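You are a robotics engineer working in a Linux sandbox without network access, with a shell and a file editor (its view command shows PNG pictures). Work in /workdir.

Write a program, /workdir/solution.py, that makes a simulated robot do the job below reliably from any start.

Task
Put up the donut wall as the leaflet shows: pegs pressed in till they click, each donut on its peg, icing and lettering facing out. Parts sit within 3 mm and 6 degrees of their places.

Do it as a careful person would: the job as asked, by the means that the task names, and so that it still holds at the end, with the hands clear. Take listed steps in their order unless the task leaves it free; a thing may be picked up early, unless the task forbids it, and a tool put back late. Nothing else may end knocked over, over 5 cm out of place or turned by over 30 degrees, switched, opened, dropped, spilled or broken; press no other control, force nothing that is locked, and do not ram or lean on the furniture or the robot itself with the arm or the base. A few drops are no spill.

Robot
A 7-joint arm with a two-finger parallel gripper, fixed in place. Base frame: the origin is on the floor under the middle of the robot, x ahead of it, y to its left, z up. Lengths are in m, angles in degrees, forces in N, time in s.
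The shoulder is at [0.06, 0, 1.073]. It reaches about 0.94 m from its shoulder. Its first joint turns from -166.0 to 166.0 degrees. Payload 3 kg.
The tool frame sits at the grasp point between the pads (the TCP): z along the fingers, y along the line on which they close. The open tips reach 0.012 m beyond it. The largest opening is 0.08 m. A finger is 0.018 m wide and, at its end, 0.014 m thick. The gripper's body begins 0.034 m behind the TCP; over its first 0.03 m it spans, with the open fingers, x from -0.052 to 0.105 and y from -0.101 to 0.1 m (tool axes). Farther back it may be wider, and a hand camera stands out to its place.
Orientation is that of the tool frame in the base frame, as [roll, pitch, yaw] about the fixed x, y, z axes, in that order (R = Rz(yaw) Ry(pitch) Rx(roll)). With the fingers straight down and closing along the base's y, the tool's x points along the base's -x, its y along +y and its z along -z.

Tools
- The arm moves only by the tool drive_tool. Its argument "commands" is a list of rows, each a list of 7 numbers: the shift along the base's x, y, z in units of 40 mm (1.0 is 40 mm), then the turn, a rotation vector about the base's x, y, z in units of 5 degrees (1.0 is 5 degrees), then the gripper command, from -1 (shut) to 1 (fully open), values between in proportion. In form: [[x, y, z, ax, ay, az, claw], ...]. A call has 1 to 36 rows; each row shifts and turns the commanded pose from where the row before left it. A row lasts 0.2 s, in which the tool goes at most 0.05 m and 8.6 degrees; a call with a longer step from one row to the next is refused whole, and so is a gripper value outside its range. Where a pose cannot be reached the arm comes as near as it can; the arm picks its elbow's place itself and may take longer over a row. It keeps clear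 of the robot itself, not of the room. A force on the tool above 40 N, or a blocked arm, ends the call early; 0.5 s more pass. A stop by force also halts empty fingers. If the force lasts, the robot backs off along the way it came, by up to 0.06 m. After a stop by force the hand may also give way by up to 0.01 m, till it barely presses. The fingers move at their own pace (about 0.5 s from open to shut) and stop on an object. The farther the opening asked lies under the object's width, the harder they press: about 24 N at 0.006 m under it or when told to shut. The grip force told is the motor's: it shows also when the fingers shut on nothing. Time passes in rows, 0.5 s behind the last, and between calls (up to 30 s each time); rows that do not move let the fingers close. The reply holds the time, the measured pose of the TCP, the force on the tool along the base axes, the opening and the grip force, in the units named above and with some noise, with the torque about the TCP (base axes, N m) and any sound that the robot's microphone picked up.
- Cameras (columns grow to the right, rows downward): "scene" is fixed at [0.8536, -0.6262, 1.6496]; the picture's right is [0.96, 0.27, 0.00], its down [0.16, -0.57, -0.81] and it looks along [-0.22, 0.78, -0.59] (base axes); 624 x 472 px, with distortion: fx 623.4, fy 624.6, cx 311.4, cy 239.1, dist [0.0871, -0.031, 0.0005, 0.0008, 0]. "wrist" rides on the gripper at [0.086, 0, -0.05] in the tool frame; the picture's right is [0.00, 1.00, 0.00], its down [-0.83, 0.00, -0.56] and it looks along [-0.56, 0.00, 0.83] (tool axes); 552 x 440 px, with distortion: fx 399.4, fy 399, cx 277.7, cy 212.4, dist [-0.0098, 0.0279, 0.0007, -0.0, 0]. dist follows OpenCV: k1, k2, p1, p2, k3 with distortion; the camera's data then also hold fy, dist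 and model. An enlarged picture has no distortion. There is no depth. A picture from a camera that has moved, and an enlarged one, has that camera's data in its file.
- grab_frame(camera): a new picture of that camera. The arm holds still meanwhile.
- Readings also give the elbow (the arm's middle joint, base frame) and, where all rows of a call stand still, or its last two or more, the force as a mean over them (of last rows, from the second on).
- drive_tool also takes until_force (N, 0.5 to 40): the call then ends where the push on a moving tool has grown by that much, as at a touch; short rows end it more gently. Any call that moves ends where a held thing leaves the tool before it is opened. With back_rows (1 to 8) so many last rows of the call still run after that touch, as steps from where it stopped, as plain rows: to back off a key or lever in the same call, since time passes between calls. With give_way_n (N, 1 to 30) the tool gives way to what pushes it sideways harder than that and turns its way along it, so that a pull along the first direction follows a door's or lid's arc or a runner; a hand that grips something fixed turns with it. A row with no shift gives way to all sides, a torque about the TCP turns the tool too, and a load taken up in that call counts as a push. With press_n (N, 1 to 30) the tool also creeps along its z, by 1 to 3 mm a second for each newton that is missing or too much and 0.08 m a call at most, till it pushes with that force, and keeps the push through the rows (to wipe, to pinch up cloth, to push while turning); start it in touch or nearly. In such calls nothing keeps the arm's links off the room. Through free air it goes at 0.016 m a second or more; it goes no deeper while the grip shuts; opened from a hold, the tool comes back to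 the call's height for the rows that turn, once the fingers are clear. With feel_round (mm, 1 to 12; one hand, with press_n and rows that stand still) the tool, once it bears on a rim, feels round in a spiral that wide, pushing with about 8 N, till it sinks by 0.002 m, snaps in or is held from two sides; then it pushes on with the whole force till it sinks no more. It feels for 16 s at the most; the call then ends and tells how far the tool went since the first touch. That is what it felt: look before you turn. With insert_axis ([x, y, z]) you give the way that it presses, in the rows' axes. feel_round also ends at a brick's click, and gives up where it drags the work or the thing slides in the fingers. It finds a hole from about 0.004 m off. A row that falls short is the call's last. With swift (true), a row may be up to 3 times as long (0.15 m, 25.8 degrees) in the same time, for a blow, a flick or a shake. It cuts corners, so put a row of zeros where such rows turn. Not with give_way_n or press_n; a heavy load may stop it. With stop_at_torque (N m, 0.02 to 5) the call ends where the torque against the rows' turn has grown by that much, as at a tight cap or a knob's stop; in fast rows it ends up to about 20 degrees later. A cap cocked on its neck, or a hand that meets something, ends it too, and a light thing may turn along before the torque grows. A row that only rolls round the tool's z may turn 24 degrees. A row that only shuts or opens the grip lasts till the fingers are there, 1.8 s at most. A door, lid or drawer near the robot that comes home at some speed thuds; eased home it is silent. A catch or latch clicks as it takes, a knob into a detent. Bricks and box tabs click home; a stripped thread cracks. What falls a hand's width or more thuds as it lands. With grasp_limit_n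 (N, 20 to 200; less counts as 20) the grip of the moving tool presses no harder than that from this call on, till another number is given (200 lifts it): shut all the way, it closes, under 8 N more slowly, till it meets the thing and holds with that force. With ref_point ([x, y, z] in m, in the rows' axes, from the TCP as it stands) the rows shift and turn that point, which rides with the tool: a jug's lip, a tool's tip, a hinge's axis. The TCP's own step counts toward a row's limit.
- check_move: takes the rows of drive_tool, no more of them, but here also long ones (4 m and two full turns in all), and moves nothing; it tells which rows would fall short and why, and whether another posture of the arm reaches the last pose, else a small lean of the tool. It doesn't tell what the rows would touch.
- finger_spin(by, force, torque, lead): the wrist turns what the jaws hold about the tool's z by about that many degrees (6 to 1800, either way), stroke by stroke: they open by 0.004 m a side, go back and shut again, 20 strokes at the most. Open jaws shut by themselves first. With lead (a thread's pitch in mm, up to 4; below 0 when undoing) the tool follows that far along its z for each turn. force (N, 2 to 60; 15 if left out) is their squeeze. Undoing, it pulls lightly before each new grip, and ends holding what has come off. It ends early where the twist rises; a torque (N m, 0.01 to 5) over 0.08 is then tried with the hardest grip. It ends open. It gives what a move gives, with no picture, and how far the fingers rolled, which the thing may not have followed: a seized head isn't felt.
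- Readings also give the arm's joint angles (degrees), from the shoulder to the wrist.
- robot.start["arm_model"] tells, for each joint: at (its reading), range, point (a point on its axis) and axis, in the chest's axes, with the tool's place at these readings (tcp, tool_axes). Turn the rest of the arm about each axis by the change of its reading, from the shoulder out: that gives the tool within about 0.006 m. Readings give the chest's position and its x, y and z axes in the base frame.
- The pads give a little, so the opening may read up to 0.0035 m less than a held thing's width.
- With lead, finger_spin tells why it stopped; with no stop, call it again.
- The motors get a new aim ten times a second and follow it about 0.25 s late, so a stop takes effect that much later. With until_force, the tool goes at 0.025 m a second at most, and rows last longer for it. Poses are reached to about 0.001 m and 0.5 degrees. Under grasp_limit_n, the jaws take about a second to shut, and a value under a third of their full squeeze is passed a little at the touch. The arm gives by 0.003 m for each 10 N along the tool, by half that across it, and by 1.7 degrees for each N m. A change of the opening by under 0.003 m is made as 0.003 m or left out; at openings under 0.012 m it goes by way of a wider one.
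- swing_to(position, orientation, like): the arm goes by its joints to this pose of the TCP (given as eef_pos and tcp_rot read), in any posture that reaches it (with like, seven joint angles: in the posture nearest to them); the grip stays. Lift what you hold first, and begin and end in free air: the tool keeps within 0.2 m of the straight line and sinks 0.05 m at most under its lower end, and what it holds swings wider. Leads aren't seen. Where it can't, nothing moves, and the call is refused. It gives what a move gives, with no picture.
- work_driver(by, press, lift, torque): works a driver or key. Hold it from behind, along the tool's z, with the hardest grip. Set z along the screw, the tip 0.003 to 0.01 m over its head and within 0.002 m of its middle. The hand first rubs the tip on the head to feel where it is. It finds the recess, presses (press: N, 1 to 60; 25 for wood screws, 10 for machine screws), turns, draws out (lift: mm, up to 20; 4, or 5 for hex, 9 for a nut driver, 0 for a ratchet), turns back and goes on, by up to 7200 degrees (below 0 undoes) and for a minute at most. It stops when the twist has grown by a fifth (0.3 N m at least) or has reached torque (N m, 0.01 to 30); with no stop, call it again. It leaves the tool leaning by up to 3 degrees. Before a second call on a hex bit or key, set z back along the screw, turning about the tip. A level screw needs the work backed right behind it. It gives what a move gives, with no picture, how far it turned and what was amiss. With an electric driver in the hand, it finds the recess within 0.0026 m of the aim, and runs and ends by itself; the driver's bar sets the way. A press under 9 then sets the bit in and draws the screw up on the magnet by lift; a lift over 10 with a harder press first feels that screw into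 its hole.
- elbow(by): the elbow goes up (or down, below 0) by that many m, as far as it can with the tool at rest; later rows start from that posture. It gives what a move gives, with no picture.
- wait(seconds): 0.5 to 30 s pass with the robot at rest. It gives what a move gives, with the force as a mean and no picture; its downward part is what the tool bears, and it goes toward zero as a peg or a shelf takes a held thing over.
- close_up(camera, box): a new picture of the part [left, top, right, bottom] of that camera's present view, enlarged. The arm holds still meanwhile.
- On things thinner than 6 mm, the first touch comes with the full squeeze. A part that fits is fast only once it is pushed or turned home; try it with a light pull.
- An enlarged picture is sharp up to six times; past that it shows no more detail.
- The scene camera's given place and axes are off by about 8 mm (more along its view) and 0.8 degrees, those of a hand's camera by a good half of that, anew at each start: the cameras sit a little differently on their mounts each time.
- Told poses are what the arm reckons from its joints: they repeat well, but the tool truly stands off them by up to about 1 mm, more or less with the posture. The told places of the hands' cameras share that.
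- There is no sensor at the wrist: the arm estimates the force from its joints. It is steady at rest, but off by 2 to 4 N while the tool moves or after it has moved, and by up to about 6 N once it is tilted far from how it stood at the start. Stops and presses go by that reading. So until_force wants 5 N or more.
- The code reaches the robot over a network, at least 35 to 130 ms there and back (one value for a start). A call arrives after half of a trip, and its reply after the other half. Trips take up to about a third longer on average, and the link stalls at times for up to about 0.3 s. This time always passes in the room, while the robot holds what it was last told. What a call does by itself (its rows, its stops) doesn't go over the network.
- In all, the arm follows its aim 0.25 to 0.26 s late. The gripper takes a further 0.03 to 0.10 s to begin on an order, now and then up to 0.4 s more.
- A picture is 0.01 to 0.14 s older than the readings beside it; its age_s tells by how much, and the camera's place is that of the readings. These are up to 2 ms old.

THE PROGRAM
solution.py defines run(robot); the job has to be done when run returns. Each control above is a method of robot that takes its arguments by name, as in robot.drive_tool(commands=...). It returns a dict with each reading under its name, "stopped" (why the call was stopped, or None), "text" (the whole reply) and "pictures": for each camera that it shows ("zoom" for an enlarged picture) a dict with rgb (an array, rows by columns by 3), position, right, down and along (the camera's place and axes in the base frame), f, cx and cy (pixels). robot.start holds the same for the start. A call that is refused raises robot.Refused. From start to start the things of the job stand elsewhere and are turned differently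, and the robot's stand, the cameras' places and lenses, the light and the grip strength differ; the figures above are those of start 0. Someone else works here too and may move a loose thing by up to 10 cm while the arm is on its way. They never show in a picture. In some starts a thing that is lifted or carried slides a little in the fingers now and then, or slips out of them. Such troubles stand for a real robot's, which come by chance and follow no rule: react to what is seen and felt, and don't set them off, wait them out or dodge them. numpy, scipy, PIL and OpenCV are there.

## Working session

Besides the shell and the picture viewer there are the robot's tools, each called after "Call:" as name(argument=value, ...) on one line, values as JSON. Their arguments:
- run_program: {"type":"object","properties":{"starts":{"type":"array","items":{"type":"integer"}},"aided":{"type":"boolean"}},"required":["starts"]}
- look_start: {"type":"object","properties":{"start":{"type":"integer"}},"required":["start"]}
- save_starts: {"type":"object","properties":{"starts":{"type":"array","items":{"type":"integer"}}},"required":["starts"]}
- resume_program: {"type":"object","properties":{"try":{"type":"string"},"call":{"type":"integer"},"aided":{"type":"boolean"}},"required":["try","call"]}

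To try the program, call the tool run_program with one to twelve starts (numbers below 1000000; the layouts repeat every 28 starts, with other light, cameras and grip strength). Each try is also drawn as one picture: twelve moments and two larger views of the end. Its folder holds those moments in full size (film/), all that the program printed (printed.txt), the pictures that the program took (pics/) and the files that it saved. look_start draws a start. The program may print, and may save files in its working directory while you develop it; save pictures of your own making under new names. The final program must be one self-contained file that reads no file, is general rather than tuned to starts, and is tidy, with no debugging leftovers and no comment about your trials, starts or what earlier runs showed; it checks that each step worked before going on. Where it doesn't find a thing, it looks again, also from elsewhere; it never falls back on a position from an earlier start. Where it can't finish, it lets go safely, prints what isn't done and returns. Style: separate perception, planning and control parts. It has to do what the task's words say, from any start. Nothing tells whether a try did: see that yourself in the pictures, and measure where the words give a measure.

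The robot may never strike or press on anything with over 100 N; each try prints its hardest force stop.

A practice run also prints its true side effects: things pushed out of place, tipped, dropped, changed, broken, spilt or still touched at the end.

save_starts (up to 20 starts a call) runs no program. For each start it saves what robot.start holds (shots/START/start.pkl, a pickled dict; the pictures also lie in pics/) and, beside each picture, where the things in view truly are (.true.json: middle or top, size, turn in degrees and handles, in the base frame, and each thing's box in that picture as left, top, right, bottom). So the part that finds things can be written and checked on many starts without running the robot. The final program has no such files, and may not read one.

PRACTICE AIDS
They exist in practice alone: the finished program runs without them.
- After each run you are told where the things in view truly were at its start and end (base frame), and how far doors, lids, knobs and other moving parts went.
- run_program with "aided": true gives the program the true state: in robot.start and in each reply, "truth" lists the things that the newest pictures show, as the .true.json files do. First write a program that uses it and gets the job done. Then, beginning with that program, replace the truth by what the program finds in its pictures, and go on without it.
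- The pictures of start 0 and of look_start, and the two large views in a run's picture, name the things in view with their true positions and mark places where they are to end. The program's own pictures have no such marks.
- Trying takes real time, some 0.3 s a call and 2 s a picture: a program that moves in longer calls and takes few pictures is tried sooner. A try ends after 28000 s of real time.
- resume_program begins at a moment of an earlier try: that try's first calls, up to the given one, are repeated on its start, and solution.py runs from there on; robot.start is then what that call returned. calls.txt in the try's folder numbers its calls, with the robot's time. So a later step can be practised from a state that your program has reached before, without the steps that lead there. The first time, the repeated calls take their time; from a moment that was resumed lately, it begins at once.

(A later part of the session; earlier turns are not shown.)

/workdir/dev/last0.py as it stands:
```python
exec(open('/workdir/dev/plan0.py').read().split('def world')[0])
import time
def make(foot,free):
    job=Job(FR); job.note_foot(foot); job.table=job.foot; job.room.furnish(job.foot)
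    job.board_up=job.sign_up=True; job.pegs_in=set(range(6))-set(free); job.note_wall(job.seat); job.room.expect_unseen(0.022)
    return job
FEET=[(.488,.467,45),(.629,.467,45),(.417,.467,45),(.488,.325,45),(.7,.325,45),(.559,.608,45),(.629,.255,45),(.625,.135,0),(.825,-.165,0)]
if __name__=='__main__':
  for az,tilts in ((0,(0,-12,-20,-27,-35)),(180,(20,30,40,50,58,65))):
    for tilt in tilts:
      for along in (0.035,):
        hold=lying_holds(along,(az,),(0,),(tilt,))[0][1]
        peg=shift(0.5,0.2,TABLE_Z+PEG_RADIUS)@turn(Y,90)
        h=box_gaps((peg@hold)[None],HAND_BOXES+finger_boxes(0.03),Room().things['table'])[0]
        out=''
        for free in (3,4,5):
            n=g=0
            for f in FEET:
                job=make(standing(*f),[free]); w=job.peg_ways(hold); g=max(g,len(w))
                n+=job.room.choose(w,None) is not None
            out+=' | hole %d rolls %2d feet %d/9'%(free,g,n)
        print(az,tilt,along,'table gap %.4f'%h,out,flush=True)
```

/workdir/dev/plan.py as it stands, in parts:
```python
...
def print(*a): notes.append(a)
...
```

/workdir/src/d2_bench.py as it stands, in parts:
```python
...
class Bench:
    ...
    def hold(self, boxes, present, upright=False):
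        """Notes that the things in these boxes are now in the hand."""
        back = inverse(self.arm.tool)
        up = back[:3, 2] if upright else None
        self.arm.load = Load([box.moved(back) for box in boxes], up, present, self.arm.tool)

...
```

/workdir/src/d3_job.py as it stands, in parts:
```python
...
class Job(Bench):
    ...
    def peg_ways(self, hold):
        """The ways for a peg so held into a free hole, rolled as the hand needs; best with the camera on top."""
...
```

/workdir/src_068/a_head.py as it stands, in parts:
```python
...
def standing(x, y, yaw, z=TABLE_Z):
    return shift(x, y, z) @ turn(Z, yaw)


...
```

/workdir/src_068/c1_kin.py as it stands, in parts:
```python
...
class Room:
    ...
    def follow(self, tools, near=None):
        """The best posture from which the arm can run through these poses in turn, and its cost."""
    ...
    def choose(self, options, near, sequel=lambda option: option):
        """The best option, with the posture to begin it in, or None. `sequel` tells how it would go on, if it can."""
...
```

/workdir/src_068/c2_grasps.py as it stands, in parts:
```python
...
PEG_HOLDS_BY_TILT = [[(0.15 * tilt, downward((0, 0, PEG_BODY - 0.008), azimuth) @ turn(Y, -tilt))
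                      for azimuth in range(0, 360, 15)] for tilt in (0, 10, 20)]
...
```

```bash
cd /workdir && cat src/c1_kin.py && cat src/d1_arm.py
```

```text
# ------------------------------------------------------------------------------------------------
# Planning: kinematics, clearance and routes
# ------------------------------------------------------------------------------------------------
SHOULDER = np.array([0.06, 0, 1.073])
UPPER_ARM, FOREARM, HAND = np.array([[0.0825, 0, 0.316], [-0.0825, 0, 0.384], [-0.088, 0, 0.207]])
LIMITS = np.radians([[-164, 164], [-99, 99], [-164, 164], [6, 174], [-164, 164], [-33, 179], [-209, 119]])
JOINT_COST = np.array([1.0, 1.0, 0.8, 0.8, 0.6, 0.6, 0.4])
# Link (0 upper arm, 1 forearm, 2 its turning part, 3 wrist), place in the link, radius.
ARM_BALLS = [(0, (0, 0, 0.12), 0.07), (0, (0, 0, 0.22), 0.07), (0, (0.0825, 0.045, 0.316), 0.065),
             (0, (0.0825, -0.045, 0.316), 0.065), (1, (-0.0825, 0, 0.09), 0.065), (1, (-0.0825, 0, 0.16), 0.062),
             (2, (0, 0.06, -0.16), 0.045), (2, (0, 0.08, -0.11), 0.04), (2, (0, 0.08, -0.06), 0.042),
             (2, (0, 0.07, 0), 0.055), (3, (0, 0, 0), 0.052), (3, (-0.045, 0, 0), 0.05), (3, (-0.088, 0, -0.015), 0.05),
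             (3, (-0.088, 0, 0.025), 0.048), (3, (-0.088, 0, 0.065), 0.046)]
HAND_BOXES = [Box.between(np.eye(4), low, high) for low, high in (
    ((-0.022, -0.102, -0.065), (0.022, 0.102, -0.034)), ((-0.031, -0.102, -0.105), (0.031, 0.102, -0.065)),
    ((-0.052, -0.017, -0.085), (-0.025, 0.017, -0.044)), ((0.025, -0.015, -0.112), (0.095, 0.015, -0.075)),
    ((0.071, -0.02, -0.082), (0.107, 0.02, -0.046)), ((-0.042, -0.042, -0.16), (0.042, 0.042, -0.105)))]


def spin(angle, i, j):
    """Rotation matrices that turn axis i toward axis j."""
    result = np.zeros(np.shape(angle) + (3, 3))
    result[..., 3 - i - j, 3 - i - j] = 1
    result[..., i, i] = result[..., j, j] = np.cos(angle)
    result[..., j, i], result[..., i, j] = np.sin(angle), -np.sin(angle)
    return result


def about_z(angle):
    return spin(angle, 0, 1)


def about_y(angle):
    return spin(angle, 2, 0)


def forward(joints):
    """The tool's poses, and the rotation and origin of each link."""
    q = np.moveaxis(np.asarray(joints), -1, 0)
    upper = about_z(q[0]) @ about_y(q[1]) @ about_z(q[2])
    fore, elbow = upper @ about_y(q[3]), SHOULDER + upper @ UPPER_ARM
    roll, wrist = fore @ about_z(q[4]), elbow + fore @ FOREARM
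    hand = roll @ about_y(q[5])
    tool = np.zeros(hand.shape[:-2] + (4, 4))
    tool[..., :3, :3], tool[..., :3, 3], tool[..., 3, 3] = hand @ about_z(q[6]), wrist + hand @ HAND, 1
    return tool, [(upper, SHOULDER), (fore, elbow), (roll, wrist), (hand, wrist)]


def leeway(joints):
    """How far the joints are from their limits, and the elbow from being straight."""
    return np.minimum(np.minimum(joints - LIMITS[:, 0], LIMITS[:, 1] - joints).min(-1), joints[..., 3] - 0.58)


def within_reach(tools):
    """Whether the arm is long enough for these poses of the tool."""
    flange = tools[:, :3, 3] - HAND[2] * tools[:, :3, 2] - SHOULDER
    along, across = (flange * tools[:, :3, 2]).sum(1), np.linalg.norm(np.cross(flange, tools[:, :3, 2]), axis=1)
    return np.hypot(along, across + HAND[0]) < np.linalg.norm(UPPER_ARM) + np.linalg.norm(FOREARM) - 0.002


def postures(tool):
    """All postures that reach this pose of the tool, sampled along the last joint."""
    q7 = np.arange(*LIMITS[6], np.radians(2))
    hand = tool[:3, :3] @ about_z(-q7)
    reach = place(tool) - hand @ HAND - SHOULDER
    upper, fore = np.linalg.norm(UPPER_ARM), np.linalg.norm(FOREARM)
    bend = ((reach * reach).sum(1) - upper ** 2 - fore ** 2) / (2 * upper * fore)
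    q4 = np.arccos(np.clip(bend, -1, 1)) + np.arctan2(*UPPER_ARM[::2]) - np.arctan2(*FOREARM[::2])
    in_fore, in_hand = about_y(-q4) @ UPPER_ARM + FOREARM, np.einsum("nji,nj->ni", hand, reach)
    sine = -in_hand[:, 1] / in_fore[:, 0]
    usable = (np.abs(bend) < 1) & (np.abs(sine) <= 1)
    q7, hand, q4, in_fore, in_hand, sine = (item[usable] for item in (q7, hand, q4, in_fore, in_hand, sine))
    found = []
    for q5 in (np.arcsin(sine), np.copysign(np.pi, sine) - np.arcsin(sine)):
        q6 = np.arctan2(in_fore[:, 0] * np.cos(q5), in_fore[:, 2]) - np.arctan2(in_hand[:, 0], in_hand[:, 2])
        q6 = (q6 + np.pi) % (2 * np.pi) - np.pi
        arm = hand @ about_y(-q6) @ about_z(-q5) @ about_y(-q4)
        for s in (1, -1):
            found.append(np.c_[np.arctan2(s * arm[:, 1, 2], s * arm[:, 0, 2]), s * np.arccos(arm[:, 2, 2].clip(-1, 1)),
                               np.arctan2(s * arm[:, 2, 1], -s * arm[:, 2, 0]), q4, q5, q6, q7])
    found = np.vstack(found)
    return found[leeway(found) > 0.02]


def joint_distance(first, second):
    return np.linalg.norm((first - second) * JOINT_COST, axis=-1)


def stacked(boxes):
    return np.array([box.frame for box in boxes]), np.array([box.half for box in boxes])


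def point_gaps(points, frames, half):
    """The distance of each point from each of the stacked boxes."""
    local = np.einsum("bji,...bj->...bi", frames[:, :3, :3], points[..., None, :] - frames[:, :3, 3])
    return np.linalg.norm(np.maximum(np.abs(local) - half, 0), axis=-1)


def box_gaps(tools, carried, obstacles):
    """For each tool pose, a lower bound of the gap between the boxes that it carries and the obstacles."""
    (frames, own), (others, other) = stacked(carried), stacked(obstacles)
    frames = tools[:, None] @ frames
    gaps = point_gaps(frames[..., :3, 3], others, other) - np.linalg.norm(own, axis=1)[:, None]
    near = np.nonzero(gaps < 0.05)
    frames, own, others, other = frames[near[:2]], own[near[1]], others[near[2]], other[near[2]]
    axes = frames[:, :3, :3].swapaxes(1, 2) @ others[:, :3, :3]
    offset, size = np.einsum("nji,nj->ni", frames[:, :3, :3], others[:, :3, 3] - frames[:, :3, 3]), np.abs(axes)
    gap = np.maximum((np.abs(offset) - own - np.einsum("nij,nj->ni", size, other)).max(1),
                     (np.abs(np.einsum("nij,ni->nj", axes, offset)) - other
                      - np.einsum("nij,ni->nj", size, own)).max(1))
    for i, j in itertools.product(range(3), repeat=2):
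        a, b, c, d = (i + 1) % 3, (i + 2) % 3, (j + 1) % 3, (j + 2) % 3
        across = (np.abs(offset[:, b] * axes[:, a, j] - offset[:, a] * axes[:, b, j])
                  - own[:, a] * size[:, b, j] - own[:, b] * size[:, a, j]
                  - other[:, c] * size[:, i, d] - other[:, d] * size[:, i, c])
        length = np.sqrt(np.maximum(1 - axes[:, i, j] ** 2, 0))
        gap = np.where(length > 0.05, np.maximum(gap, across / np.maximum(length, 0.05)), gap)
    gaps[near] = np.maximum(gaps[near], gap)
    return gaps.min((1, 2))


def arm_gaps(joints, obstacles):
    """For each posture, the gap between the arm's links and the obstacles or the arm's own column."""
    links = forward(joints)[1]
    balls = np.stack([links[link][1] + links[link][0] @ np.array(at) for link, at, _ in ARM_BALLS], 1)
    radii = np.array([radius for _, _, radius in ARM_BALLS])
    room = point_gaps(balls, *stacked(obstacles)).min(-1) - radii
    above = np.maximum(balls[:, 6:, 2] - SHOULDER[2], 0)
    column = np.hypot(np.linalg.norm(balls[:, 6:, :2] - SHOULDER[:2], axis=-1), above) - radii[6:] - 0.1
    return np.minimum(room.min(1), column.min(1))


# A way to do something: the tool's poses in turn, how it holds a thing, and the posture to begin in.
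Option = collections.namedtuple("Option", "cost tools hold joints", defaults=(None, None))


class Room:
    """What the arm has to keep clear of, as named lists of boxes; and the grasps and postures that were tried."""

    def __init__(self):
        self.things = {"table": [Box.between(np.eye(4), (-2, -2, 0), (2, 2, TABLE_Z))],
                       "mast": [Box.between(np.eye(4), (-0.21, 0.11, 0), (-0.09, 0.23, 2))]}
        self.middle, self.grasps_tried, self.postures_missed = np.eye(4), [], []
        self.expect_unseen(0.23)

    def expect_unseen(self, height):
        """Things that have not been found yet may be this tall."""
        self.things["unseen"] = [Box.between(np.eye(4), (-2, -2, 0), (2, 2, TABLE_Z + height))]

    def furnish(self, foot):
        """Enters what stands round the foot: the wall, the leaflet and the light-up letters."""
        self.middle, leaflet = foot, foot @ shift(0.085, 0, 0) @ turn(Y, 35)
        self.things.update(wall=[Box.between(foot, (0.32, -2, 0), (1, 2, 2))],
                           leaflet=[Box.between(leaflet, (0, -0.50, 0), (0.2, -0.02, 0.34))],
                           letters=[Box.between(foot, (-0.03, 0.55, 0), (0.1, 2, 0.045)),
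                                    Box.between(foot, (0.0, 0.57, 0), (0.09, 2, 0.22))])

    def supposing(self, **changes):
        """The room as it would be after these changes."""
        room = copy.copy(self)
        room.things = {**self.things, **changes}
        return room

    def boxes(self, but=()):
        return [box for name, boxes in self.things.items() if name not in but for box in boxes]

    def boxes_of(self, *names):
        return [box for name in names for box in self.things.get(name, [])]

    def hand_gap(self, tools, opening, load=(), but=()):
        return box_gaps(np.reshape(tools, (-1, 4, 4)), HAND_BOXES + finger_boxes(opening) + list(load), self.boxes(but))

    def inside(self, points):
        """How far points lie within the table's edges."""
        x, y, _ = np.moveaxis(carry(inverse(self.middle), points), -1, 0)
        return np.min([x + 0.295, 0.3 - x, y + 0.455, 0.7 - y], 0)

    def exposure(self, joints):
        """How high a carried thing is over the table; near and beyond its edges that counts for more."""
        points = forward(joints)[0][:, :3, 3]
        return points[:, 2] - TABLE_Z + 2 * np.maximum(0.07 - self.inside(points), 0)

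    def gap(self, joints, opening, load, up=None):
        """The clearance of each posture; none where the tool's direction `up` leans too far."""
        tools = forward(joints)[0]
        own = Box.between(shift(SHOULDER), (-0.1, -0.1, -0.4), (0.1, 0.1, 0.1))
        carried = HAND_BOXES + finger_boxes(opening) + list(load)
        gap = np.minimum(box_gaps(tools, carried, self.boxes() + [own]), arm_gaps(joints, self.boxes()))
        return gap if up is None else np.where(tools[:, 2, :3] @ up > 0.85, gap, -1)

    def follow(self, tools, near=None):
        """The best posture from which the arm can run through these poses in turn, and its cost."""
        joints = cost = None
        for tool in reversed(tools):
            here = postures(tool)
            if not len(here):
                return None, np.inf
            gap = arm_gaps(here, self.boxes())
            own = (8 * np.maximum(0.25 - leeway(here), 0) + 40 * np.maximum(0.04 - gap, 0)
                   + 4 * np.maximum(SHOULDER[2] + 0.05 - forward(here)[1][1][1][:, 2], 0)
                   + 4 * sum(joint_distance(here, missed) < 0.6 for missed in self.postures_missed))
            own[gap < 0.008] = np.inf
            if joints is not None:
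                way = joint_distance(here[:, None], joints)
                own = np.maximum(own, (cost + np.where(way < 1.0, 0.3 * way, np.inf)).min(1))
            joints, cost = here, own
        if near is not None:
            cost = cost + 0.3 * joint_distance(joints, near)
        return (joints[np.argmin(cost)], cost.min()) if np.isfinite(cost.min()) else (None, np.inf)

    def choose(self, options, near, sequel=lambda option: option):
        """The best option, with the posture to begin it in, or None. `sequel` tells how it would go on, if it can."""
        best, lowest = None, np.inf
        for option in sorted(options, key=lambda option: option.cost):
            if option.cost >= lowest:
                break
            joints, effort = self.follow(option.tools, near)
            option = option._replace(joints=joints)
            then = option.cost + effort < lowest and sequel(option)
            total = option.cost + effort + 0.3 * joint_distance(joints, then.joints) if then else np.inf
            if total < lowest:
                best, lowest = option, total
        return best

    def choose_first(self, options, near, sequel):
        """As `choose`, for sequels that take long to work out: the easiest option that can go on, and its sequel."""
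        ways = [(option, *self.follow(option.tools, near))
                for option in sorted(options, key=lambda option: option.cost)[:150]]
        for option, joints, effort in sorted(ways, key=lambda way: way[0].cost + way[2]):
            then = np.isfinite(effort) and sequel(option._replace(joints=joints))
            if then:
                return option._replace(joints=joints), then
        return None, None

    def route(self, start, goal, held, margin, detour, random):
        """Postures by which the arm gets to the goal with this margin, or None. `held` is as for `gap`.

        The exposure stays within `detour` of that at the ends. A tree grows from either end till the two meet.
        """
        ends = np.array([start, goal])
        end_gaps, ceiling = self.gap(ends, *held), self.exposure(ends).max() + detour

        def advance(first, second):
            """How far the arm gets from one posture toward another, and whether that is all the way."""
            way = np.linspace(first, second, 2 + int(joint_distance(first, second) / 0.04))
            need = np.minimum(margin, (end_gaps - 0.004 + 2 * margin * joint_distance(way[:, None], ends)).min(1))
            for k in range(0, len(way), 16):
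                stretch = way[k:k + 16]
                blocked = np.flatnonzero((self.gap(stretch, *held) < need[k:k + 16])
                                         | (self.exposure(stretch) > ceiling))
                if len(blocked):
                    return way[max(k + blocked[0] - 3, 0)], False
            return second, True

        def grow(tree, target):
            path = min(tree, key=lambda path: joint_distance(path[-1], target))
            reached, arrived = advance(path[-1], target)
            if joint_distance(reached, path[-1]) > 0.05 or arrived:
                path = path + [reached]
                tree.append(path)
            return path, arrived

        def straighten(path):
            path = [stop for a, b in zip(path, path[1:]) for stop in np.linspace(a, b, 4)[:-1]] + path[-1:]
            kept = [0]
            while kept[-1] < len(path) - 1:
                direct = (k for k in range(len(path) - 1, kept[-1] + 1, -1) if advance(path[kept[-1]], path[k])[1])
                kept.append(next(direct, kept[-1] + 1))
            return [path[k] for k in kept]

        if advance(start, goal)[1]:
            return [goal]
        trees, upward = ([[start]], [[goal]]), []
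        for (rise, draw), end in itertools.product(((0.05, 0), (0.15, 0), (0.15, 0.2), (0.28, 0), (0.28, 0.2)), ends):
            tool = forward(end)[0]
            higher = postures(shift(rise * Z + draw * (SHOULDER - place(tool))) @ tool)
            upward.append(higher[np.argmin(joint_distance(higher, end))] if len(higher) else end)
        for count in range(600):
            side = count % 2
            around = trees[side][random.integers(len(trees[side]))][-1]
            target = (around + 0.4 * random.random() * (ends[1 - side] - around)
                      + 0.6 * random.random() * random.standard_normal(7))
            target = upward[count] if count < len(upward) else np.clip(target, LIMITS[:, 0] + 0.1, LIMITS[:, 1] - 0.1)
            path, _ = grow(trees[side], np.maximum(target, [-9, -9, -9, 0.6, -9, -9, -9]))
            other, met = grow(trees[1 - side], path[-1])
            if met:
                path = path + other[-2::-1]
                return straighten(straighten(path if side else path[::-1])[::-1])[1:]
        return None




# ------------------------------------------------------------------------------------------------
# Control: the arm
# ------------------------------------------------------------------------------------------------
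class Dropped(Trouble):
    """The held thing has left the fingers."""


# What the hand carries: its boxes and the direction to keep up, in the tool frame; a check that it
# is still there; and the tool's pose at which it was taken.
Load = collections.namedtuple("Load", "boxes up present origin", defaults=((), None, None, None))


class Arm:
    """Moves the robot and keeps track of its commanded pose, its grip and what it has heard."""

    def __init__(self, robot, room):
        self.robot, self.room = robot, room
        self.reading = robot.start
        self.aim = self.tool
        self.width, self.load = 0.08, Load()
        self.mount, self.gain = np.eye(4), np.ones(3)
        self.clicked = False
        self.random = np.random.default_rng(0)

    @property
    def tool(self):
        rotation = Rotation.from_euler("xyz", self.reading["tcp_rot"], degrees=True)
        return pose(rotation.as_matrix(), self.reading["eef_pos"])

    @property
    def joints(self):
        return np.radians(self.reading["joint angles"])

    @property
    def opening(self):
        return self.reading["opening"]

    @property
    def squeeze(self):
        return self.reading["grip_force"]

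    @property
    def alarmed(self):
        """Whether the last call was cut short since the grip went slack."""
        return "left the tool" in (self.reading["stopped"] or "")

    def _note(self, reading):
        self.reading = reading
        self.clicked |= any("heard" in line and ("snap" in line or "click" in line)
                            for line in reading["text"].splitlines())
        if reading["stopped"]:
            self.aim = self.tool
        slack = self.alarmed or self.opening < 0.005 or self.squeeze < 0.4
        if self.load.present and slack and not self.load.present():
            self.load = Load()
            raise Dropped("it slipped out of the fingers")

    def _drive(self, steps, **options):
        """Runs rows of (shift, rotation vector). Returns whether all of them ran."""
        claw = float(np.clip(self.width / 0.04 - 1, -1, 1))
        rows = [[*map(float, way / 0.04), *map(float, twist / 5), claw] for way, twist in steps]
        for first in range(0, len(rows), 36):
            try:
                reading = self.robot.drive_tool(commands=rows[first:first + 36], **options)
            except self.robot.Refused as refusal:
                self.aim = self.tool
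                raise Trouble(f"a move was refused: {refusal}") from refusal
            self._note(reading)
            if self.reading["stopped"]:
                return False
        return True

    def toward(self, goal, speed=0.15, **options):
        """Moves the commanded pose in a straight line to the goal. Returns whether it got there."""
        for _ in range(4):
            way, twist = difference(self.aim, goal)
            rows = max(np.linalg.norm(way) / (0.2 * speed), np.linalg.norm(twist) / min(7.0, 60 * speed))
            shares = np.ones(1 + int(rows)) if rows < 2 else np.r_[0.3, 0.7, np.ones(int(rows)), 0.6, 0.2]
            self.aim = goal
            if self._drive([(way * share, twist * share) for share in shares / shares.sum()], **options):
                return True
            if not self.alarmed:
                break
        return False

    def move(self, goal, speed=0.15):
        """A move through free air, which has to arrive."""
        self.toward(goal, speed)
        distance, angle = apart(self.tool, goal)
        if distance > 0.008 or angle > 4:
            self.aim = self.tool
            raise Trouble("the arm did not get to where it was sent")

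    def arrive(self, goal, speed=0.08, point=(0, 0, 0)):
        """A move through free air that brings this point of the tool exactly to its place."""
        self.move(goal, speed)
        for _ in range(2):
            miss = carry(goal, point) - carry(self.tool, point)
            if np.linalg.norm(miss) < 0.0007:
                break
            self.toward(shift(0.7 * miss) @ self.aim, speed)
        if apart(self.aim, self.tool)[0] > 0.002:
            self.aim = self.tool

    def press(self, newtons, axis, feel=None):
        """Pushes along the axis, if asked feeling round for a hole first."""
        options = {"feel_round": feel} if feel else {}
        self._drive([(np.zeros(3), np.zeros(3))] * 10, press_n=newtons, insert_axis=list(map(float, axis)), **options)
        self.aim = self.tool

    def grip(self, width, newtons=200):
        self.width = width
        self._drive([(np.zeros(3), np.zeros(3))], grasp_limit_n=newtons)

    def feels_something(self):
        """Whether the fingers, which are not shut, still press on anything."""
        return any(self.robot.wait(seconds=0.5)["grip_force"] > 0.45 for _ in range(3))

    def rest(self, seconds):
        self._note(self.robot.wait(seconds=seconds))

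    def _swing(self, joints, splits=2):
        tool = forward(joints)[0]
        with warnings.catch_warnings():
            warnings.simplefilter("ignore")
            angles = Rotation.from_matrix(tool[:3, :3]).as_euler("xyz", degrees=True)
        try:
            reading = self.robot.swing_to(position=place(tool).tolist(), orientation=angles.tolist(),
                                          like=np.degrees(joints).tolist())
        except self.robot.Refused:
            halfway = (self.joints + joints) / 2
            return splits > 0 and self._swing(halfway, splits - 1) and self._swing(joints, splits - 1)
        self.aim = tool
        self._note(reading)
        return not reading["stopped"]

    def get_clear(self):
        """Draws the hand back along its fingers, or lifts it, if it is close to something."""
        tools = [self.tool, self.tool @ shift(0, 0, -0.06), shift(0, 0, 0.06) @ self.tool]
        here, back, up = self.room.hand_gap(tools, self.opening, self.load.boxes, but=["unseen"])
        if here < 0.008 and max(back, up) > here:
            self.toward(tools[1] if back > min(up, 0.008) else tools[2], 0.05, until_force=15)

    def travel(self, goal):
        """Goes to a posture by a route that keeps clear of the room, and a load low over the table."""
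        for margin, detour in ((0.035, 0.03), (0.025, 0.07), (0.025, 0.15), (0.025, 9), (0.015, 9), (0.015, 9)):
            held = self.opening, self.load.boxes, self.load.up
            route = self.room.route(self.joints, goal, held, margin, detour if self.load.boxes else 9, self.random)
            if route is None:
                self.get_clear()
                continue
            stops = [self.joints]
            for node in route:
                stops += list(np.linspace(stops[-1], node, 2 + int(joint_distance(stops[-1], node) / 1.3))[1:])
            if all(self._swing(stop) for stop in stops[1:]):
                return
        self.room.postures_missed.append(goal)
        raise Trouble("found no way for the arm")

    def look(self):
        return Picture(self.robot.grab_frame(camera="wrist")["pictures"]["wrist"], self.mount, self.gain, self.opening)
```

```bash
cd /workdir && grep -n "while " src/*.py; grep -n "def slid" -A45 src/b3_small.py; cat mk.sh mkfinal.sh; cat dev/wrap.py; cat dev/plan0.py | head -40; cat dev/last1.py; cat dev/resume2.py
```

```text
src/b4_wall.py:94:            while better := np.argmax(likeness(step + around)):
src/c1_kin.py:266:            while kept[-1] < len(path) - 1:
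src/d3_job.py:512:        while self.short_of(colour) and (picture := next(surveys, None)):
src/d3_job.py:729:        while tries > 0:
cd /workdir; cat src/a_*.py src/b*.py src/c*.py src/d*.py dev/dbg.py dev/run_dev.py > solution.py; python -c "exec(open('solution.py').read())"
cd /workdir; python dev/final.py
import glob,io,tokenize,re
LIM=120
def breakpoints(lines,i):
    """(column to break at, indent of the continuation, depth) for line i"""
    toks=list(tokenize.generate_tokens(io.StringIO(''.join(lines)).readline))
    stack=[]; out=[]; fs=0
    for k,t in enumerate(toks):
        if t.type==tokenize.FSTRING_START: fs+=1
        if t.type==tokenize.FSTRING_END: fs-=1
        if fs: continue
        if t.start[0]>i+1: break
        if t.start[0]==i+1 and stack and t.start[1]>len(lines[i])-len(lines[i].lstrip()):
            prev=toks[k-1]
            if t.type==tokenize.NAME and t.string in('for','if','and','or','else') and prev.string not in '([{': out.append((t.start[1],stack[-1],len(stack),0))
            elif prev.string==',' and prev.type==tokenize.OP: out.append((t.start[1],stack[-1],len(stack),0.3))
            elif t.type==tokenize.OP and t.string in('+','@','&','|','*','-') and lines[i][t.end[1]]==' ': out.append((t.start[1],stack[-1],len(stack),0.5+0.3*(t.string in '*@')))
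        if t.type==tokenize.OP and t.string in '([{': stack.append(t.end[1])
        if t.type==tokenize.OP and t.string in ')]}': stack.pop()
    return out
for f in sorted(glob.glob('src/*.py')):
    lines=open(f).read().splitlines(True); i=0
    while i<len(lines):
        l=lines[i].rstrip('\n')
        if len(l)>LIM and not l.endswith('# DEV'):
            c=[b for b in breakpoints(lines,i) if b[0]-1<=LIM and b[1]+len(l)-b[0]<=LIM and b[0]-b[1]>12]
            if c:
                col,ind,_,_=min(c,key=lambda b:(b[2]+b[3],-b[0]))
                lines[i:i+1]=[l[:col].rstrip()+'\n',' '*ind+l[col:]+'\n']
            else: print(f,i+1,l)
        i+=1
    open(f,'w').write(''.join(lines))
exec(open('/workdir/dev/lib.py').read())
exec(''.join(open(f).read() for f in sorted(glob.glob('/workdir/src/d*.py'))))
class FR:
    start=dict(tcp_rot=[-180,0,-180],eef_pos=[0.2154,0.4126,1.0658],opening=0.08,grip_force=0); start['joint angles']=[69.3,-18,0,138.8,0,59.1,69.4]
def world(run,stage):
    S=shots(run); job=Job(FR); foot=np.array(json.load(open(run+'/state.json'))['foot']); job.note_foot(foot); job.table=job.foot; job.room.furnish(foot)
    T=[i for i in S if i['kind']=='scene'][-1]['truth']+[t for i in S[:12] for t in i['truth']]
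    g=lambda n:[t for t in T if n in t['name']][0]
    job.board_up=True; job.sign_up=stage>0; job.pegs_in=set(range(1,6)) if stage==1 else set(range(6)) if stage>1 else set(); job.note_wall(job.seat)
    h=g('board holder'); job.room.things['board holder']=[Box.on(standing(*h['centre'][:2],h['yaw']),BOARD_HOLDER)]
    h=g('peg holder'); job.peg_holder=standing(*h['centre'][:2],h['yaw']); job.note_pegs([]); job.room.expect_unseen(0.022 if stage else 0.06)
    tgt=carry(foot,(-0.15,0,0)); best=min((i for i in S if i['kind']=='wrist' and 'survey' in i['tag']),key=lambda i:np.linalg.norm(place(ground(pic_of(i),TABLE_Z))-tgt))
    pic=pic_of(best); job.see_table=lambda:pic; job.off=np.linalg.norm(place(ground(pic,TABLE_Z))-tgt)
    return job,pic
class Done(Exception): pass
def done(*a): raise Done(a)
rng=np.random.default_rng(int(sys.argv[2]) if len(sys.argv)>2 and sys.argv[2].isdigit() else 0); print0=print; notes=[]
__name__='x'
exec(open('/workdir/dev/last0.py').read())
for tilt in (46,48,50,52,54):
  for along in (0.035,0.038,0.040):
    hold=lying_holds(along,(180,),(0,),(tilt,))[0][1]
    peg=shift(0.5,0.2,TABLE_Z+PEG_RADIUS)@turn(Y,90)
    T=Room().things['table']
    out='fingers %.1f body %.1f'%(1e3*box_gaps((peg@hold)[None],finger_boxes(0.03),T)[0],1e3*box_gaps((peg@hold)[None],HAND_BOXES,T)[0])
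    for free in (3,4,5):
        n=0
        for f in FEET:
            job=make(standing(*f),[free]); w=job.peg_ways(hold); n+=job.room.choose(w,None) is not None
        g=max([job.room.hand_gap(o.tools,0.03).min() for o in w]+[0])
        out+=' | hole %d rolls %2d gap %.1f feet %d/9'%(free,len(w),g*1e3,n)
    print(tilt,along,out,flush=True)
"""python dev/resume2.py run 'foot pose code' 'cal pics' 'state code' 'action code': dev build going on from a moment of an unaided run"""
exec(open('/workdir/dev/off.py').read())
job,pic,ns=offline(sys.argv[1],eval(sys.argv[2]),eval(sys.argv[3])); p=pic(ns[1]); gain=(p.rgb.sum((0,1))/p.raw.sum((0,1)))
src=''.join(open(f).read() for f in sorted(glob.glob('src/*.py')))+open('dev/dbg.py').read()
dev=open('dev/run_dev.py').read()
setup='''job.note_foot(np.array(%r)); job.table=job.foot; job.room.furnish(job.foot); job.arm.mount=np.array(%r); job.arm.gain=np.array(%r)
    job.room.expect_unseen(0.022); job.board_up=job.sign_up=True
    %s; job.note_wall(job.seat); job.arm.width=job.arm.opening
    try: %s'''%(job.foot.tolist(),p.mount.tolist(),gain.tolist(),sys.argv[4],sys.argv[5])
open('solution.py','w').write(src+dev.replace('try: job.do()',setup))
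```

```bash
cd /workdir && ls runs | tail -20; ls runs/068_start233 runs/068_start241; tail -30 runs/068_start233/printed.txt; tail -30 runs/068_start241/printed.txt; ps aux --sort=-%cpu | head -5
```

```text
060_start227
061_start227
062_start227
063_start227
064_start227
065_start227
066_start227
067_start223
068_start232
068_start233
068_start234
068_start235
068_start236
068_start237
068_start238
068_start239
068_start240
068_start241
068_start242
068_start243
runs/068_start233:
pics
printed.txt
solution.py

runs/068_start241:
pics
printed.txt
solution.py
put up board: the board is not where it was
press peg: the peg did not click in
press peg: it slipped out of the fingers
press peg: it slipped out of the fingers
USER       PID %CPU %MEM    VSZ   RSS TTY      STAT START   TIME COMMAND
root         1  0.4  0.3  67592 15356 ?        S<Ll Jan01   6:52 /process_api --firecracker-init --addr 0.0.0.0:2024 --max-ws-buffer-size 32768 --block-local-connections --log-vsock-port 5002 --control-vsock-port 5001 --listen-vsock-port 2024 --tcp-readiness-only --auth-required
root     18738  0.1  0.0      0     0 ?        I    13:19   0:00 [kdamond.0]
root        15  0.0  0.0      0     0 ?        I    Jan01   0:14 [rcu_preempt]
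```

```bash
cd /workdir && sed -n 70,102p src/b4_wall.py; cat dev/dbg.py | head -80; cat dev/run_dev.py; cat dev/tsign2.py | head -40; cat dev/sub.py
```

```text
    out = np.tile([bearing(angle) for angle in range(0, 360, 3)], (4, 1))
    radius, height = np.repeat([[0.024, 0.0235, 0.018, 0.013], [0, 0.005, 0.0095, 0.007]], 120, 1)[:, :, None]
    spots, normals = radius * out + height * Z, unit((radius - 0.018) * out + height * Z)

    def in_room(picture, steps):
        turned = spots @ Rotation.from_euler("zy", steps[:, :2], degrees=True).as_matrix().swapaxes(1, 2)
        squashed = turned * (1, picture.opening / (2 * DONUT_RADIUS), 1)
        return carry(picture.tool @ inverse(hold), squashed + steps[:, None, 2:] @ np.array([X, Z]))

    still = np.zeros((1, 4))
    facing = (normals * unit(carry(hold, place(CAMERA)) - spots)).sum(1) > 0.35
    spots = spots[facing & first.shows(in_room(first, still)[0], rim=8)]
    if len(spots) < 20:
        return None
    wanted = unit(first.sample(first.project(in_room(first, still)), sprinkles(first)).ravel())
    pattern = sprinkles(second)

    def likeness(steps):
        found = second.sample(second.project(in_room(second, steps)), pattern).reshape(len(steps), -1)
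        return unit(found) @ wanted - 0.001 * np.sum((steps / (4, 4, 0.002, 0.002)) ** 2, 1)

    def climb(step):
        for size in (0.7, 0.35, 0.15):
            around = size * grid(*[either_way(1)] * 4) * (3, 4, 0.0012, 0.0012)
            while better := np.argmax(likeness(step + around)):
                step = step + around[better]
        return step

    steps = grid(np.r_[-4:5] * 4.0, np.r_[-3:4] * 8.0, np.r_[-8:9] * 0.0012, np.r_[-3:4] * 0.0024)
    steps = np.array([climb(step) for step in (*still, *steps[np.argsort(-likeness(steps))[:5]])])
    match, (_, tilt, x, z) = max(zip(likeness(steps), map(tuple, steps)))
    print("slid", np.round([x * 1000, z * 1000, tilt], 1), round(match, 2))  # DEV
    return nudge([x, 0, z, 0, tilt, 0]) if match > 0.58 else None
import json, io, contextlib
class Spy:
    """wraps the robot: keeps truth and an index of pictures"""
    def __init__(s,robot):
        s._r=robot; s.start=robot.start; s.Refused=robot.Refused; s.n=0; s.index=[]; s.truth=list(robot.start.get('truth',[])); s.tag=''; s.last=robot.start; s.pics=0
    def __getattr__(s,name):
        f=getattr(s._r,name)
        def call(**kw):
            s.n+=1
            step=s.where().split('>begin')[0] if name=='swing_to' and s.arm.load.boxes else ''
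            if step in s.drops and s.drops[step][0]>0 and s.rng.random()<s.drops[step][1]:
                s.drops[step][0]-=1; q=s.arm.joints+s.rng.uniform(0.15,1)*(np.radians(kw['like'])-s.arm.joints); T=forward(q)[0]
                s._r.swing_to(position=place(T).tolist(),orientation=Rotation.from_matrix(T[:3,:3]).as_euler('xyz',degrees=True).tolist(),like=np.degrees(q).tolist())
                s._r.drive_tool(commands=[[0,0,0,0,0,0,0.6]]*2); s._r.wait(seconds=1); r=s._r.drive_tool(commands=[[0,0,0,0,0,0,s.arm.width/0.04-1]]*6); s.n+=3
                r['grip_force']=0.0; s.last=r; s.log('## INJECT %s %s'%(carry(inverse(s.arm.room.middle),place(T)).round(3),r['text'].count('thud'))); return r
            try: r=f(**kw)
            except s.Refused as e: s.log('%d REFUSED %s %s'%(s.n,name,e)); raise
            if 'eef_pos' in r:
                s.last=r
                extra=[l for l in r['text'].splitlines() if l.startswith(('heard','the tool went'))]
                s.log('%d %s %s t %.0f p %s F %s op %.4f g %.1f q %s %s %s'%(s.n,name,{k:v for k,v in kw.items() if k not in('commands','position','orientation','like','insert_axis')} or '',r['time'],r['eef_pos'],r['force'],r['opening'],r['grip_force'],np.round(r['joint angles']).astype(int).tolist(),(r['stopped'] or '')[:70],extra or ''))
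            if r.get('pictures'):
                s.truth=r.get('truth',[]); s.pics+=1
                s.index.append(dict(n=s.n,tag=s.where(),kind=list(r['pictures'])[0],opening=s.last['opening'],truth=s.truth,mount=s.arm.mount.tolist(),gain=np.array(s.arm.gain).tolist()))
                json.dump(s.index,open('index.json','w'))
                s.log('%d PIC #%d %s'%(s.n,s.pics-1,s.where()))
                if kw.get('camera')=='scene':
                    for t in s.truth:
                        if t['centre'][2]<0.815 and ('ring donut' in t['name'] and (t['tilt']>3 or carry(inverse(s.arm.room.middle),t['centre'])[1]>-0.15) or 'donut sign' in t['name'] or 'donut peg' in t['name'] and t['tilt']>5): s.log('## LIES %s %s tilt %s'%(t['name'][:12],carry(inverse(s.arm.room.middle),t['centre']).round(3),t['tilt']))
            return r
        return call
    arm=None; drops={}; rng=np.random.default_rng(1)
    def where(s):
        import traceback
        return '>'.join(f.name+(':%d'%f.lineno)*0 for f in traceback.extract_stack() if f.name not in('call','where','look','run','<module>','<lambda>','attempt','do','<genexpr>','<listcomp>','hang_donuts') and 'solution' in f.filename)
    def log(s,t):
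        with open('log.txt','a') as f: f.write(t+'\n')
    def things(s,name): return [t for t in s.truth if name in t['name']]
def run(robot):
    robot=Spy(robot); job=Job(robot); robot.arm=job.arm
    import builtins
    robot.drops={}; robot.rng=np.random.default_rng(int(abs(robot.start['eef_pos'][0])*1e5))
    globals()['print']=lambda *a: robot.log('## '+' '.join(str(x) for x in a))
    np.set_printoptions(precision=4,suppress=True)
    try: job.do()
    except Exception as e:
        import traceback; robot.log('## FAIL '+traceback.format_exc()); builtins.print('FAIL',repr(e))
    job.stand_clear(); print('END: ',job.undone())
    json.dump(dict(foot=job.foot is not None and job.foot.tolist()),open('state.json','w'))
    robot.wait(seconds=3); robot.grab_frame(camera='scene'); job.look()
exec(open('/workdir/dev/lib.py').read())
res={}; got=[]
fit_sign=lambda p,g,**k: got.append(g)
n=0
for run in sorted(glob.glob('runs/039_*')+glob.glob('runs/02[1-7]_*')):
    try: S=shots(run)
    except Exception: continue
    for i in S:
        T=[t for t in i['truth'] if 'donut sign' in t['name']]
        if not T or T[0]['tilt']>2 or T[0]['centre'][2]>0.77 or not i['tag'].endswith('find_standing_sign>view'): continue
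        true=standing(*T[0]['centre'][:2],T[0]['yaw']-90); p=pic_of(i); got.clear(); find_sign(p)
        if not got: continue
        g=got[0]; F=lambda g,r=0.012: fit([p],sign_outline,g,FLAT,r)[:2]
        fits=[F(g@shift(0,a,0)) for a in either_way(0.011)]; again=[F(f[0]) for f in fits]
        V={'one':fits[0],'two':again[0],'multi':max(fits,key=lambda f:f[1]),'multi.02':max(fits,key=lambda f:f[1]+0.02*(f is fits[0])),'multi.05':max(fits,key=lambda f:f[1]+0.05*(f is fits[0])),'multi2':max(again,key=lambda f:f[1]+0.02*(f is again[0]))}
        e={k:abs(carry(inverse(true),place(v[0]))[1]*1000) for k,v in V.items()}; n+=1
        if max(e.values())>4: print(run,i['n'],{k:round(v,1) for k,v in e.items()},[round(f[1],2) for f in fits])
print(n)
def sub(f,a,b):
    f='/workdir/src/'+f; s=open(f).read(); assert s.count(a)>=1,(f,a); open(f,'w').write(s.replace(a,b,1))
```

```bash
cd /workdir && ls runs/048_start220; head -20 runs/048_start220/calls.txt; cat dev/verdict.py; cat dev/ends068.py | head -30; ls runs/068_start233/pics | tail -12; ls runs/068_start241/pics | tail -12
```

```text
calls.txt
film
film.png
pics
printed.txt
solution.py
1 2.0 s drive_tool
2 4.0 s swing_to
3 6.5 s swing_to
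4 6.6 s grab_frame
5 9.1 s swing_to
6 9.2 s grab_frame
7 11.2 s swing_to
8 11.3 s grab_frame
9 12.8 s swing_to
10 12.9 s grab_frame
11 14.4 s swing_to
12 14.5 s grab_frame
13 17.4 s swing_to
14 17.5 s grab_frame
15 20.0 s swing_to
16 22.5 s swing_to
17 22.6 s grab_frame
18 24.8 s swing_to
19 26.8 s swing_to
20 26.9 s grab_frame
import sys
for r in sys.argv[1:]:
    print('==',r[5:]); L=open(r+'/printed.txt').read().splitlines(); prev=None; n=0; out=[]
    for l in L+[None]:
        if l==prev: n+=1
        else:
            if prev: out.append(prev+(' x%d'%n if n>1 else ''))
            prev,n=l,1
    print('   '+' | '.join(out))
import numpy as np
R = {
232: (-90,(.625,.135),(.62,.135,.856),(.619,.134,.969),[('p',.597,.22,.903),('b',.596,.135,.903),('w',.596,.05,.903),('w',.597,.22,.828),('p',.598,.136,.827),('b',.597,.05,.828)],[(.598,.22,.83),(.597,.22,.905),(.598,.05,.83),(.597,.135,.905),(.598,.135,.83),(.597,.05,.905)]),
234: (-45,(.417,.467),(.414,.463,.856),(.414,.463,.969),[('p',.339,.508,.903),('b',.459,.388,.828),('w',.339,.508,.828),('w',.458,.387,.903),('p',.399,.448,.828),('b',.398,.447,.903)],[(.338,.507,.906),(.458,.387,.906),(.398,.447,.906),(.338,.507,.831),(.398,.447,.831),(.458,.387,.831)]),
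235: (-45,(.594,.502),(.59,.5,.856),(.59,.5,.969),[('p',.514,.544,.903),('b',.634,.424,.828),('w',.515,.544,.828),('w',.635,.424,.903),('p',.575,.484,.828),('b',.574,.484,.903)],[(.514,.544,.83),(.574,.484,.906),(.635,.424,.906),(.635,.424,.831),(.514,.543,.906),(.574,.484,.831)]),
236: (-45,(.417,.467),(.415,.463,.856),(.415,.463,.969),[('p',.398,.447,.828),('b',.398,.447,.903),('w',.338,.507,.828),('w',.458,.387,.903),('p',.338,.507,.903),('b',.459,.388,.828)],[(.398,.447,.906),(.458,.387,.905),(.338,.507,.906),(.458,.387,.831),(.398,.447,.831),(.338,.507,.831)]),
237: (-45,(.629,.467),(.625,.464,.856),(.625,.463,.969),[('p',.549,.508,.903),('b',.669,.388,.828),('w',.549,.509,.828),('w',.669,.387,.903),('p',.609,.448,.828),('b',.609,.448,.903)],[(.609,.448,.905),(.549,.508,.905),(.549,.508,.83),(.669,.388,.83),(.609,.448,.83),(.669,.387,.905)]),
238: (-45,(.488,.537),(.485,.534,.856),(.485,.534,.969),[('p',.409,.577,.903),('b',.469,.518,.903),('w',.409,.578,.827),('w',.529,.457,.902),('p',.469,.518,.828),('b',.529,.457,.828)],[(.469,.518,.905),(.409,.578,.906),(.409,.578,.83),(.529,.458,.905),(.469,.518,.831),(.529,.457,.83)]),
239: (-45,(.488,.537),(.484,.535,.856),(.484,.535,.969),[('p',.408,.579,.903),('b',.468,.519,.902),('w',.528,.458,.903),('w',.408,.579,.828),('p',.469,.52,.828),('b',.528,.459,.827)],[(.468,.519,.905),(.408,.579,.905),(.528,.459,.906),(.528,.459,.83),(.468,.519,.831),(.408,.579,.83)]),
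240: (-45,(.488,.325),(.485,.321,.856),(.484,.321,.969),[('p',.468,.305,.828),('b',.529,.245,.828),('w',.528,.245,.903),('w',.409,.365,.828),('p',.408,.365,.903),('b',.467,.306,.902)],[(.469,.305,.83),(.408,.364,.905),(.409,.366,.831),(.529,.245,.831),(.528,.245,.905),(.467,.306,.905)]),
242: (-45,(.523,.502),(.521,.498,.856),(.52,.498,.969),[('p',.444,.542,.903),('b',.504,.482,.903),('w',.564,.421,.903),('w',.444,.542,.828),('p',.505,.483,.828),('b',.564,.422,.828)],[(.504,.482,.905),(.564,.422,.905),(.444,.542,.905),(.565,.422,.83),(.504,.482,.83),(.445,.542,.831)]),
243: (-45,(.559,.467),(.555,.464,.856),(.556,.464,.969),[('p',.54,.449,.828),('b',.539,.448,.903),('w',.479,.508,.828),('w',.599,.387,.903),('p',.479,.508,.903),('b',.599,.388,.828)],[(.479,.508,.906),(.599,.388,.905),(.539,.448,.905),(.479,.508,.83),(.539,.448,.83),(.599,.388,.83)]),
}
for s,(yaw,foot,board,sign,donuts,pegs) in R.items():
    a=np.radians(yaw+90); X=np.array([np.cos(a),np.sin(a)]); Y=np.array([-X[1],X[0]])
    loc=lambda p:np.array([(np.array(p[:2])-board[:2])@X,(np.array(p[:2])-board[:2])@Y,p[2]])
    pe=[];de=[];order=''
    for z in (.9055,.8305):
        for y in (.085,0,-.085):
            w=np.array([-.0228,y,z]); pe.append(min(np.linalg.norm(loc(p)-w) for p in pegs))
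            w=w-(0,0,.0027); c,e=min(((d[0],np.linalg.norm(loc(d[1:])-w)) for d in donuts),key=lambda t:t[1]); de.append(e); order+=c
    print(s,order,'peg max %.1f  donut max %.1f mm'%(max(pe)*1e3,max(de)*1e3),'sign',((loc(sign)-(0,0,.969))*1e3).round(1),'foot in board frame',(loc((*foot,0))*1e3).round(1)[:2])
312_wrist.json
312_wrist.png
314_wrist.json
314_wrist.png
316_wrist.json
316_wrist.png
322_wrist.json
322_wrist.png
326_wrist.json
326_wrist.png
328_wrist.json
328_wrist.png
255_wrist.json
255_wrist.png
258_wrist.json
258_wrist.png
260_wrist.json
260_wrist.png
263_wrist.json
263_wrist.png
266_wrist.json
266_wrist.png
270_wrist.json
270_wrist.png
```

```bash
cd /workdir && cat > dev/order.py <<'E'
__name__='x'
exec(open('/workdir/dev/last0.py').read())
for f in FEET:
    free=list(range(6)); seq=[]
    while free:
        job=make(standing(*f),free)
        t=time.process_time()
        holds=[h for h in PEG_HOLDS_BY_TILT if job.room.choose(job.peg_ways(h[0][1]),None)]
        ways=job.peg_ways(holds[0][0][1]); o=job.room.choose(ways,None)
        costs={i:round(float(min([w.cost+job.room.follow(w.tools)[1] for w in ways if w.hold[0]==i]+[99])),1) for i in free}
        seq.append((o.hold[0],costs)); free.remove(o.hold[0])
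    print(f,[s[0] for s in seq],seq[0][1])
E
timeout 500 python dev/order.py
```

```text
(0.488, 0.467, 45) [5, 4, 3, 1, 2, 0] {0: 7.6, 1: 5.7, 2: 6.0, 3: 4.6, 4: 4.0, 5: 2.6}
(0.629, 0.467, 45) [5, 4, 3, 1, 2, 0] {0: 8.1, 1: 5.3, 2: 5.7, 3: 5.3, 4: 3.6, 5: 2.6}
(0.417, 0.467, 45) [5, 4, 3, 1, 2, 0] {0: 6.8, 1: 5.6, 2: 6.1, 3: 4.6, 4: 3.6, 5: 2.6}
(0.488, 0.325, 45) [5, 4, 3, 1, 2, 0] {0: 7.5, 1: 4.8, 2: 5.7, 3: 4.6, 4: 3.6, 5: 2.6}
(0.7, 0.325, 45) [5, 4, 3, 1, 2, 0] {0: 6.7, 1: 4.7, 2: 5.7, 3: 4.6, 4: 3.6, 5: 2.6}
(0.559, 0.608, 45) [5, 4, 3, 1, 0, 2] {0: 6.9, 1: 6.2, 2: 7.1, 3: 4.6, 4: 3.8, 5: 3.1}
(0.629, 0.255, 45) [5, 4, 3, 1, 2, 0] {0: 6.7, 1: 4.7, 2: 5.7, 3: 4.6, 4: 3.6, 5: 2.6}
(0.625, 0.135, 0) [5, 4, 3, 1, 2, 0] {0: 6.7, 1: 4.7, 2: 5.7, 3: 4.6, 4: 3.6, 5: 2.6}
(0.825, -0.165, 0) [5, 4, 3, 1, 2, 0] {0: 7.3, 1: 4.8, 2: 5.7, 3: 4.6, 4: 3.6, 5: 2.6}
```

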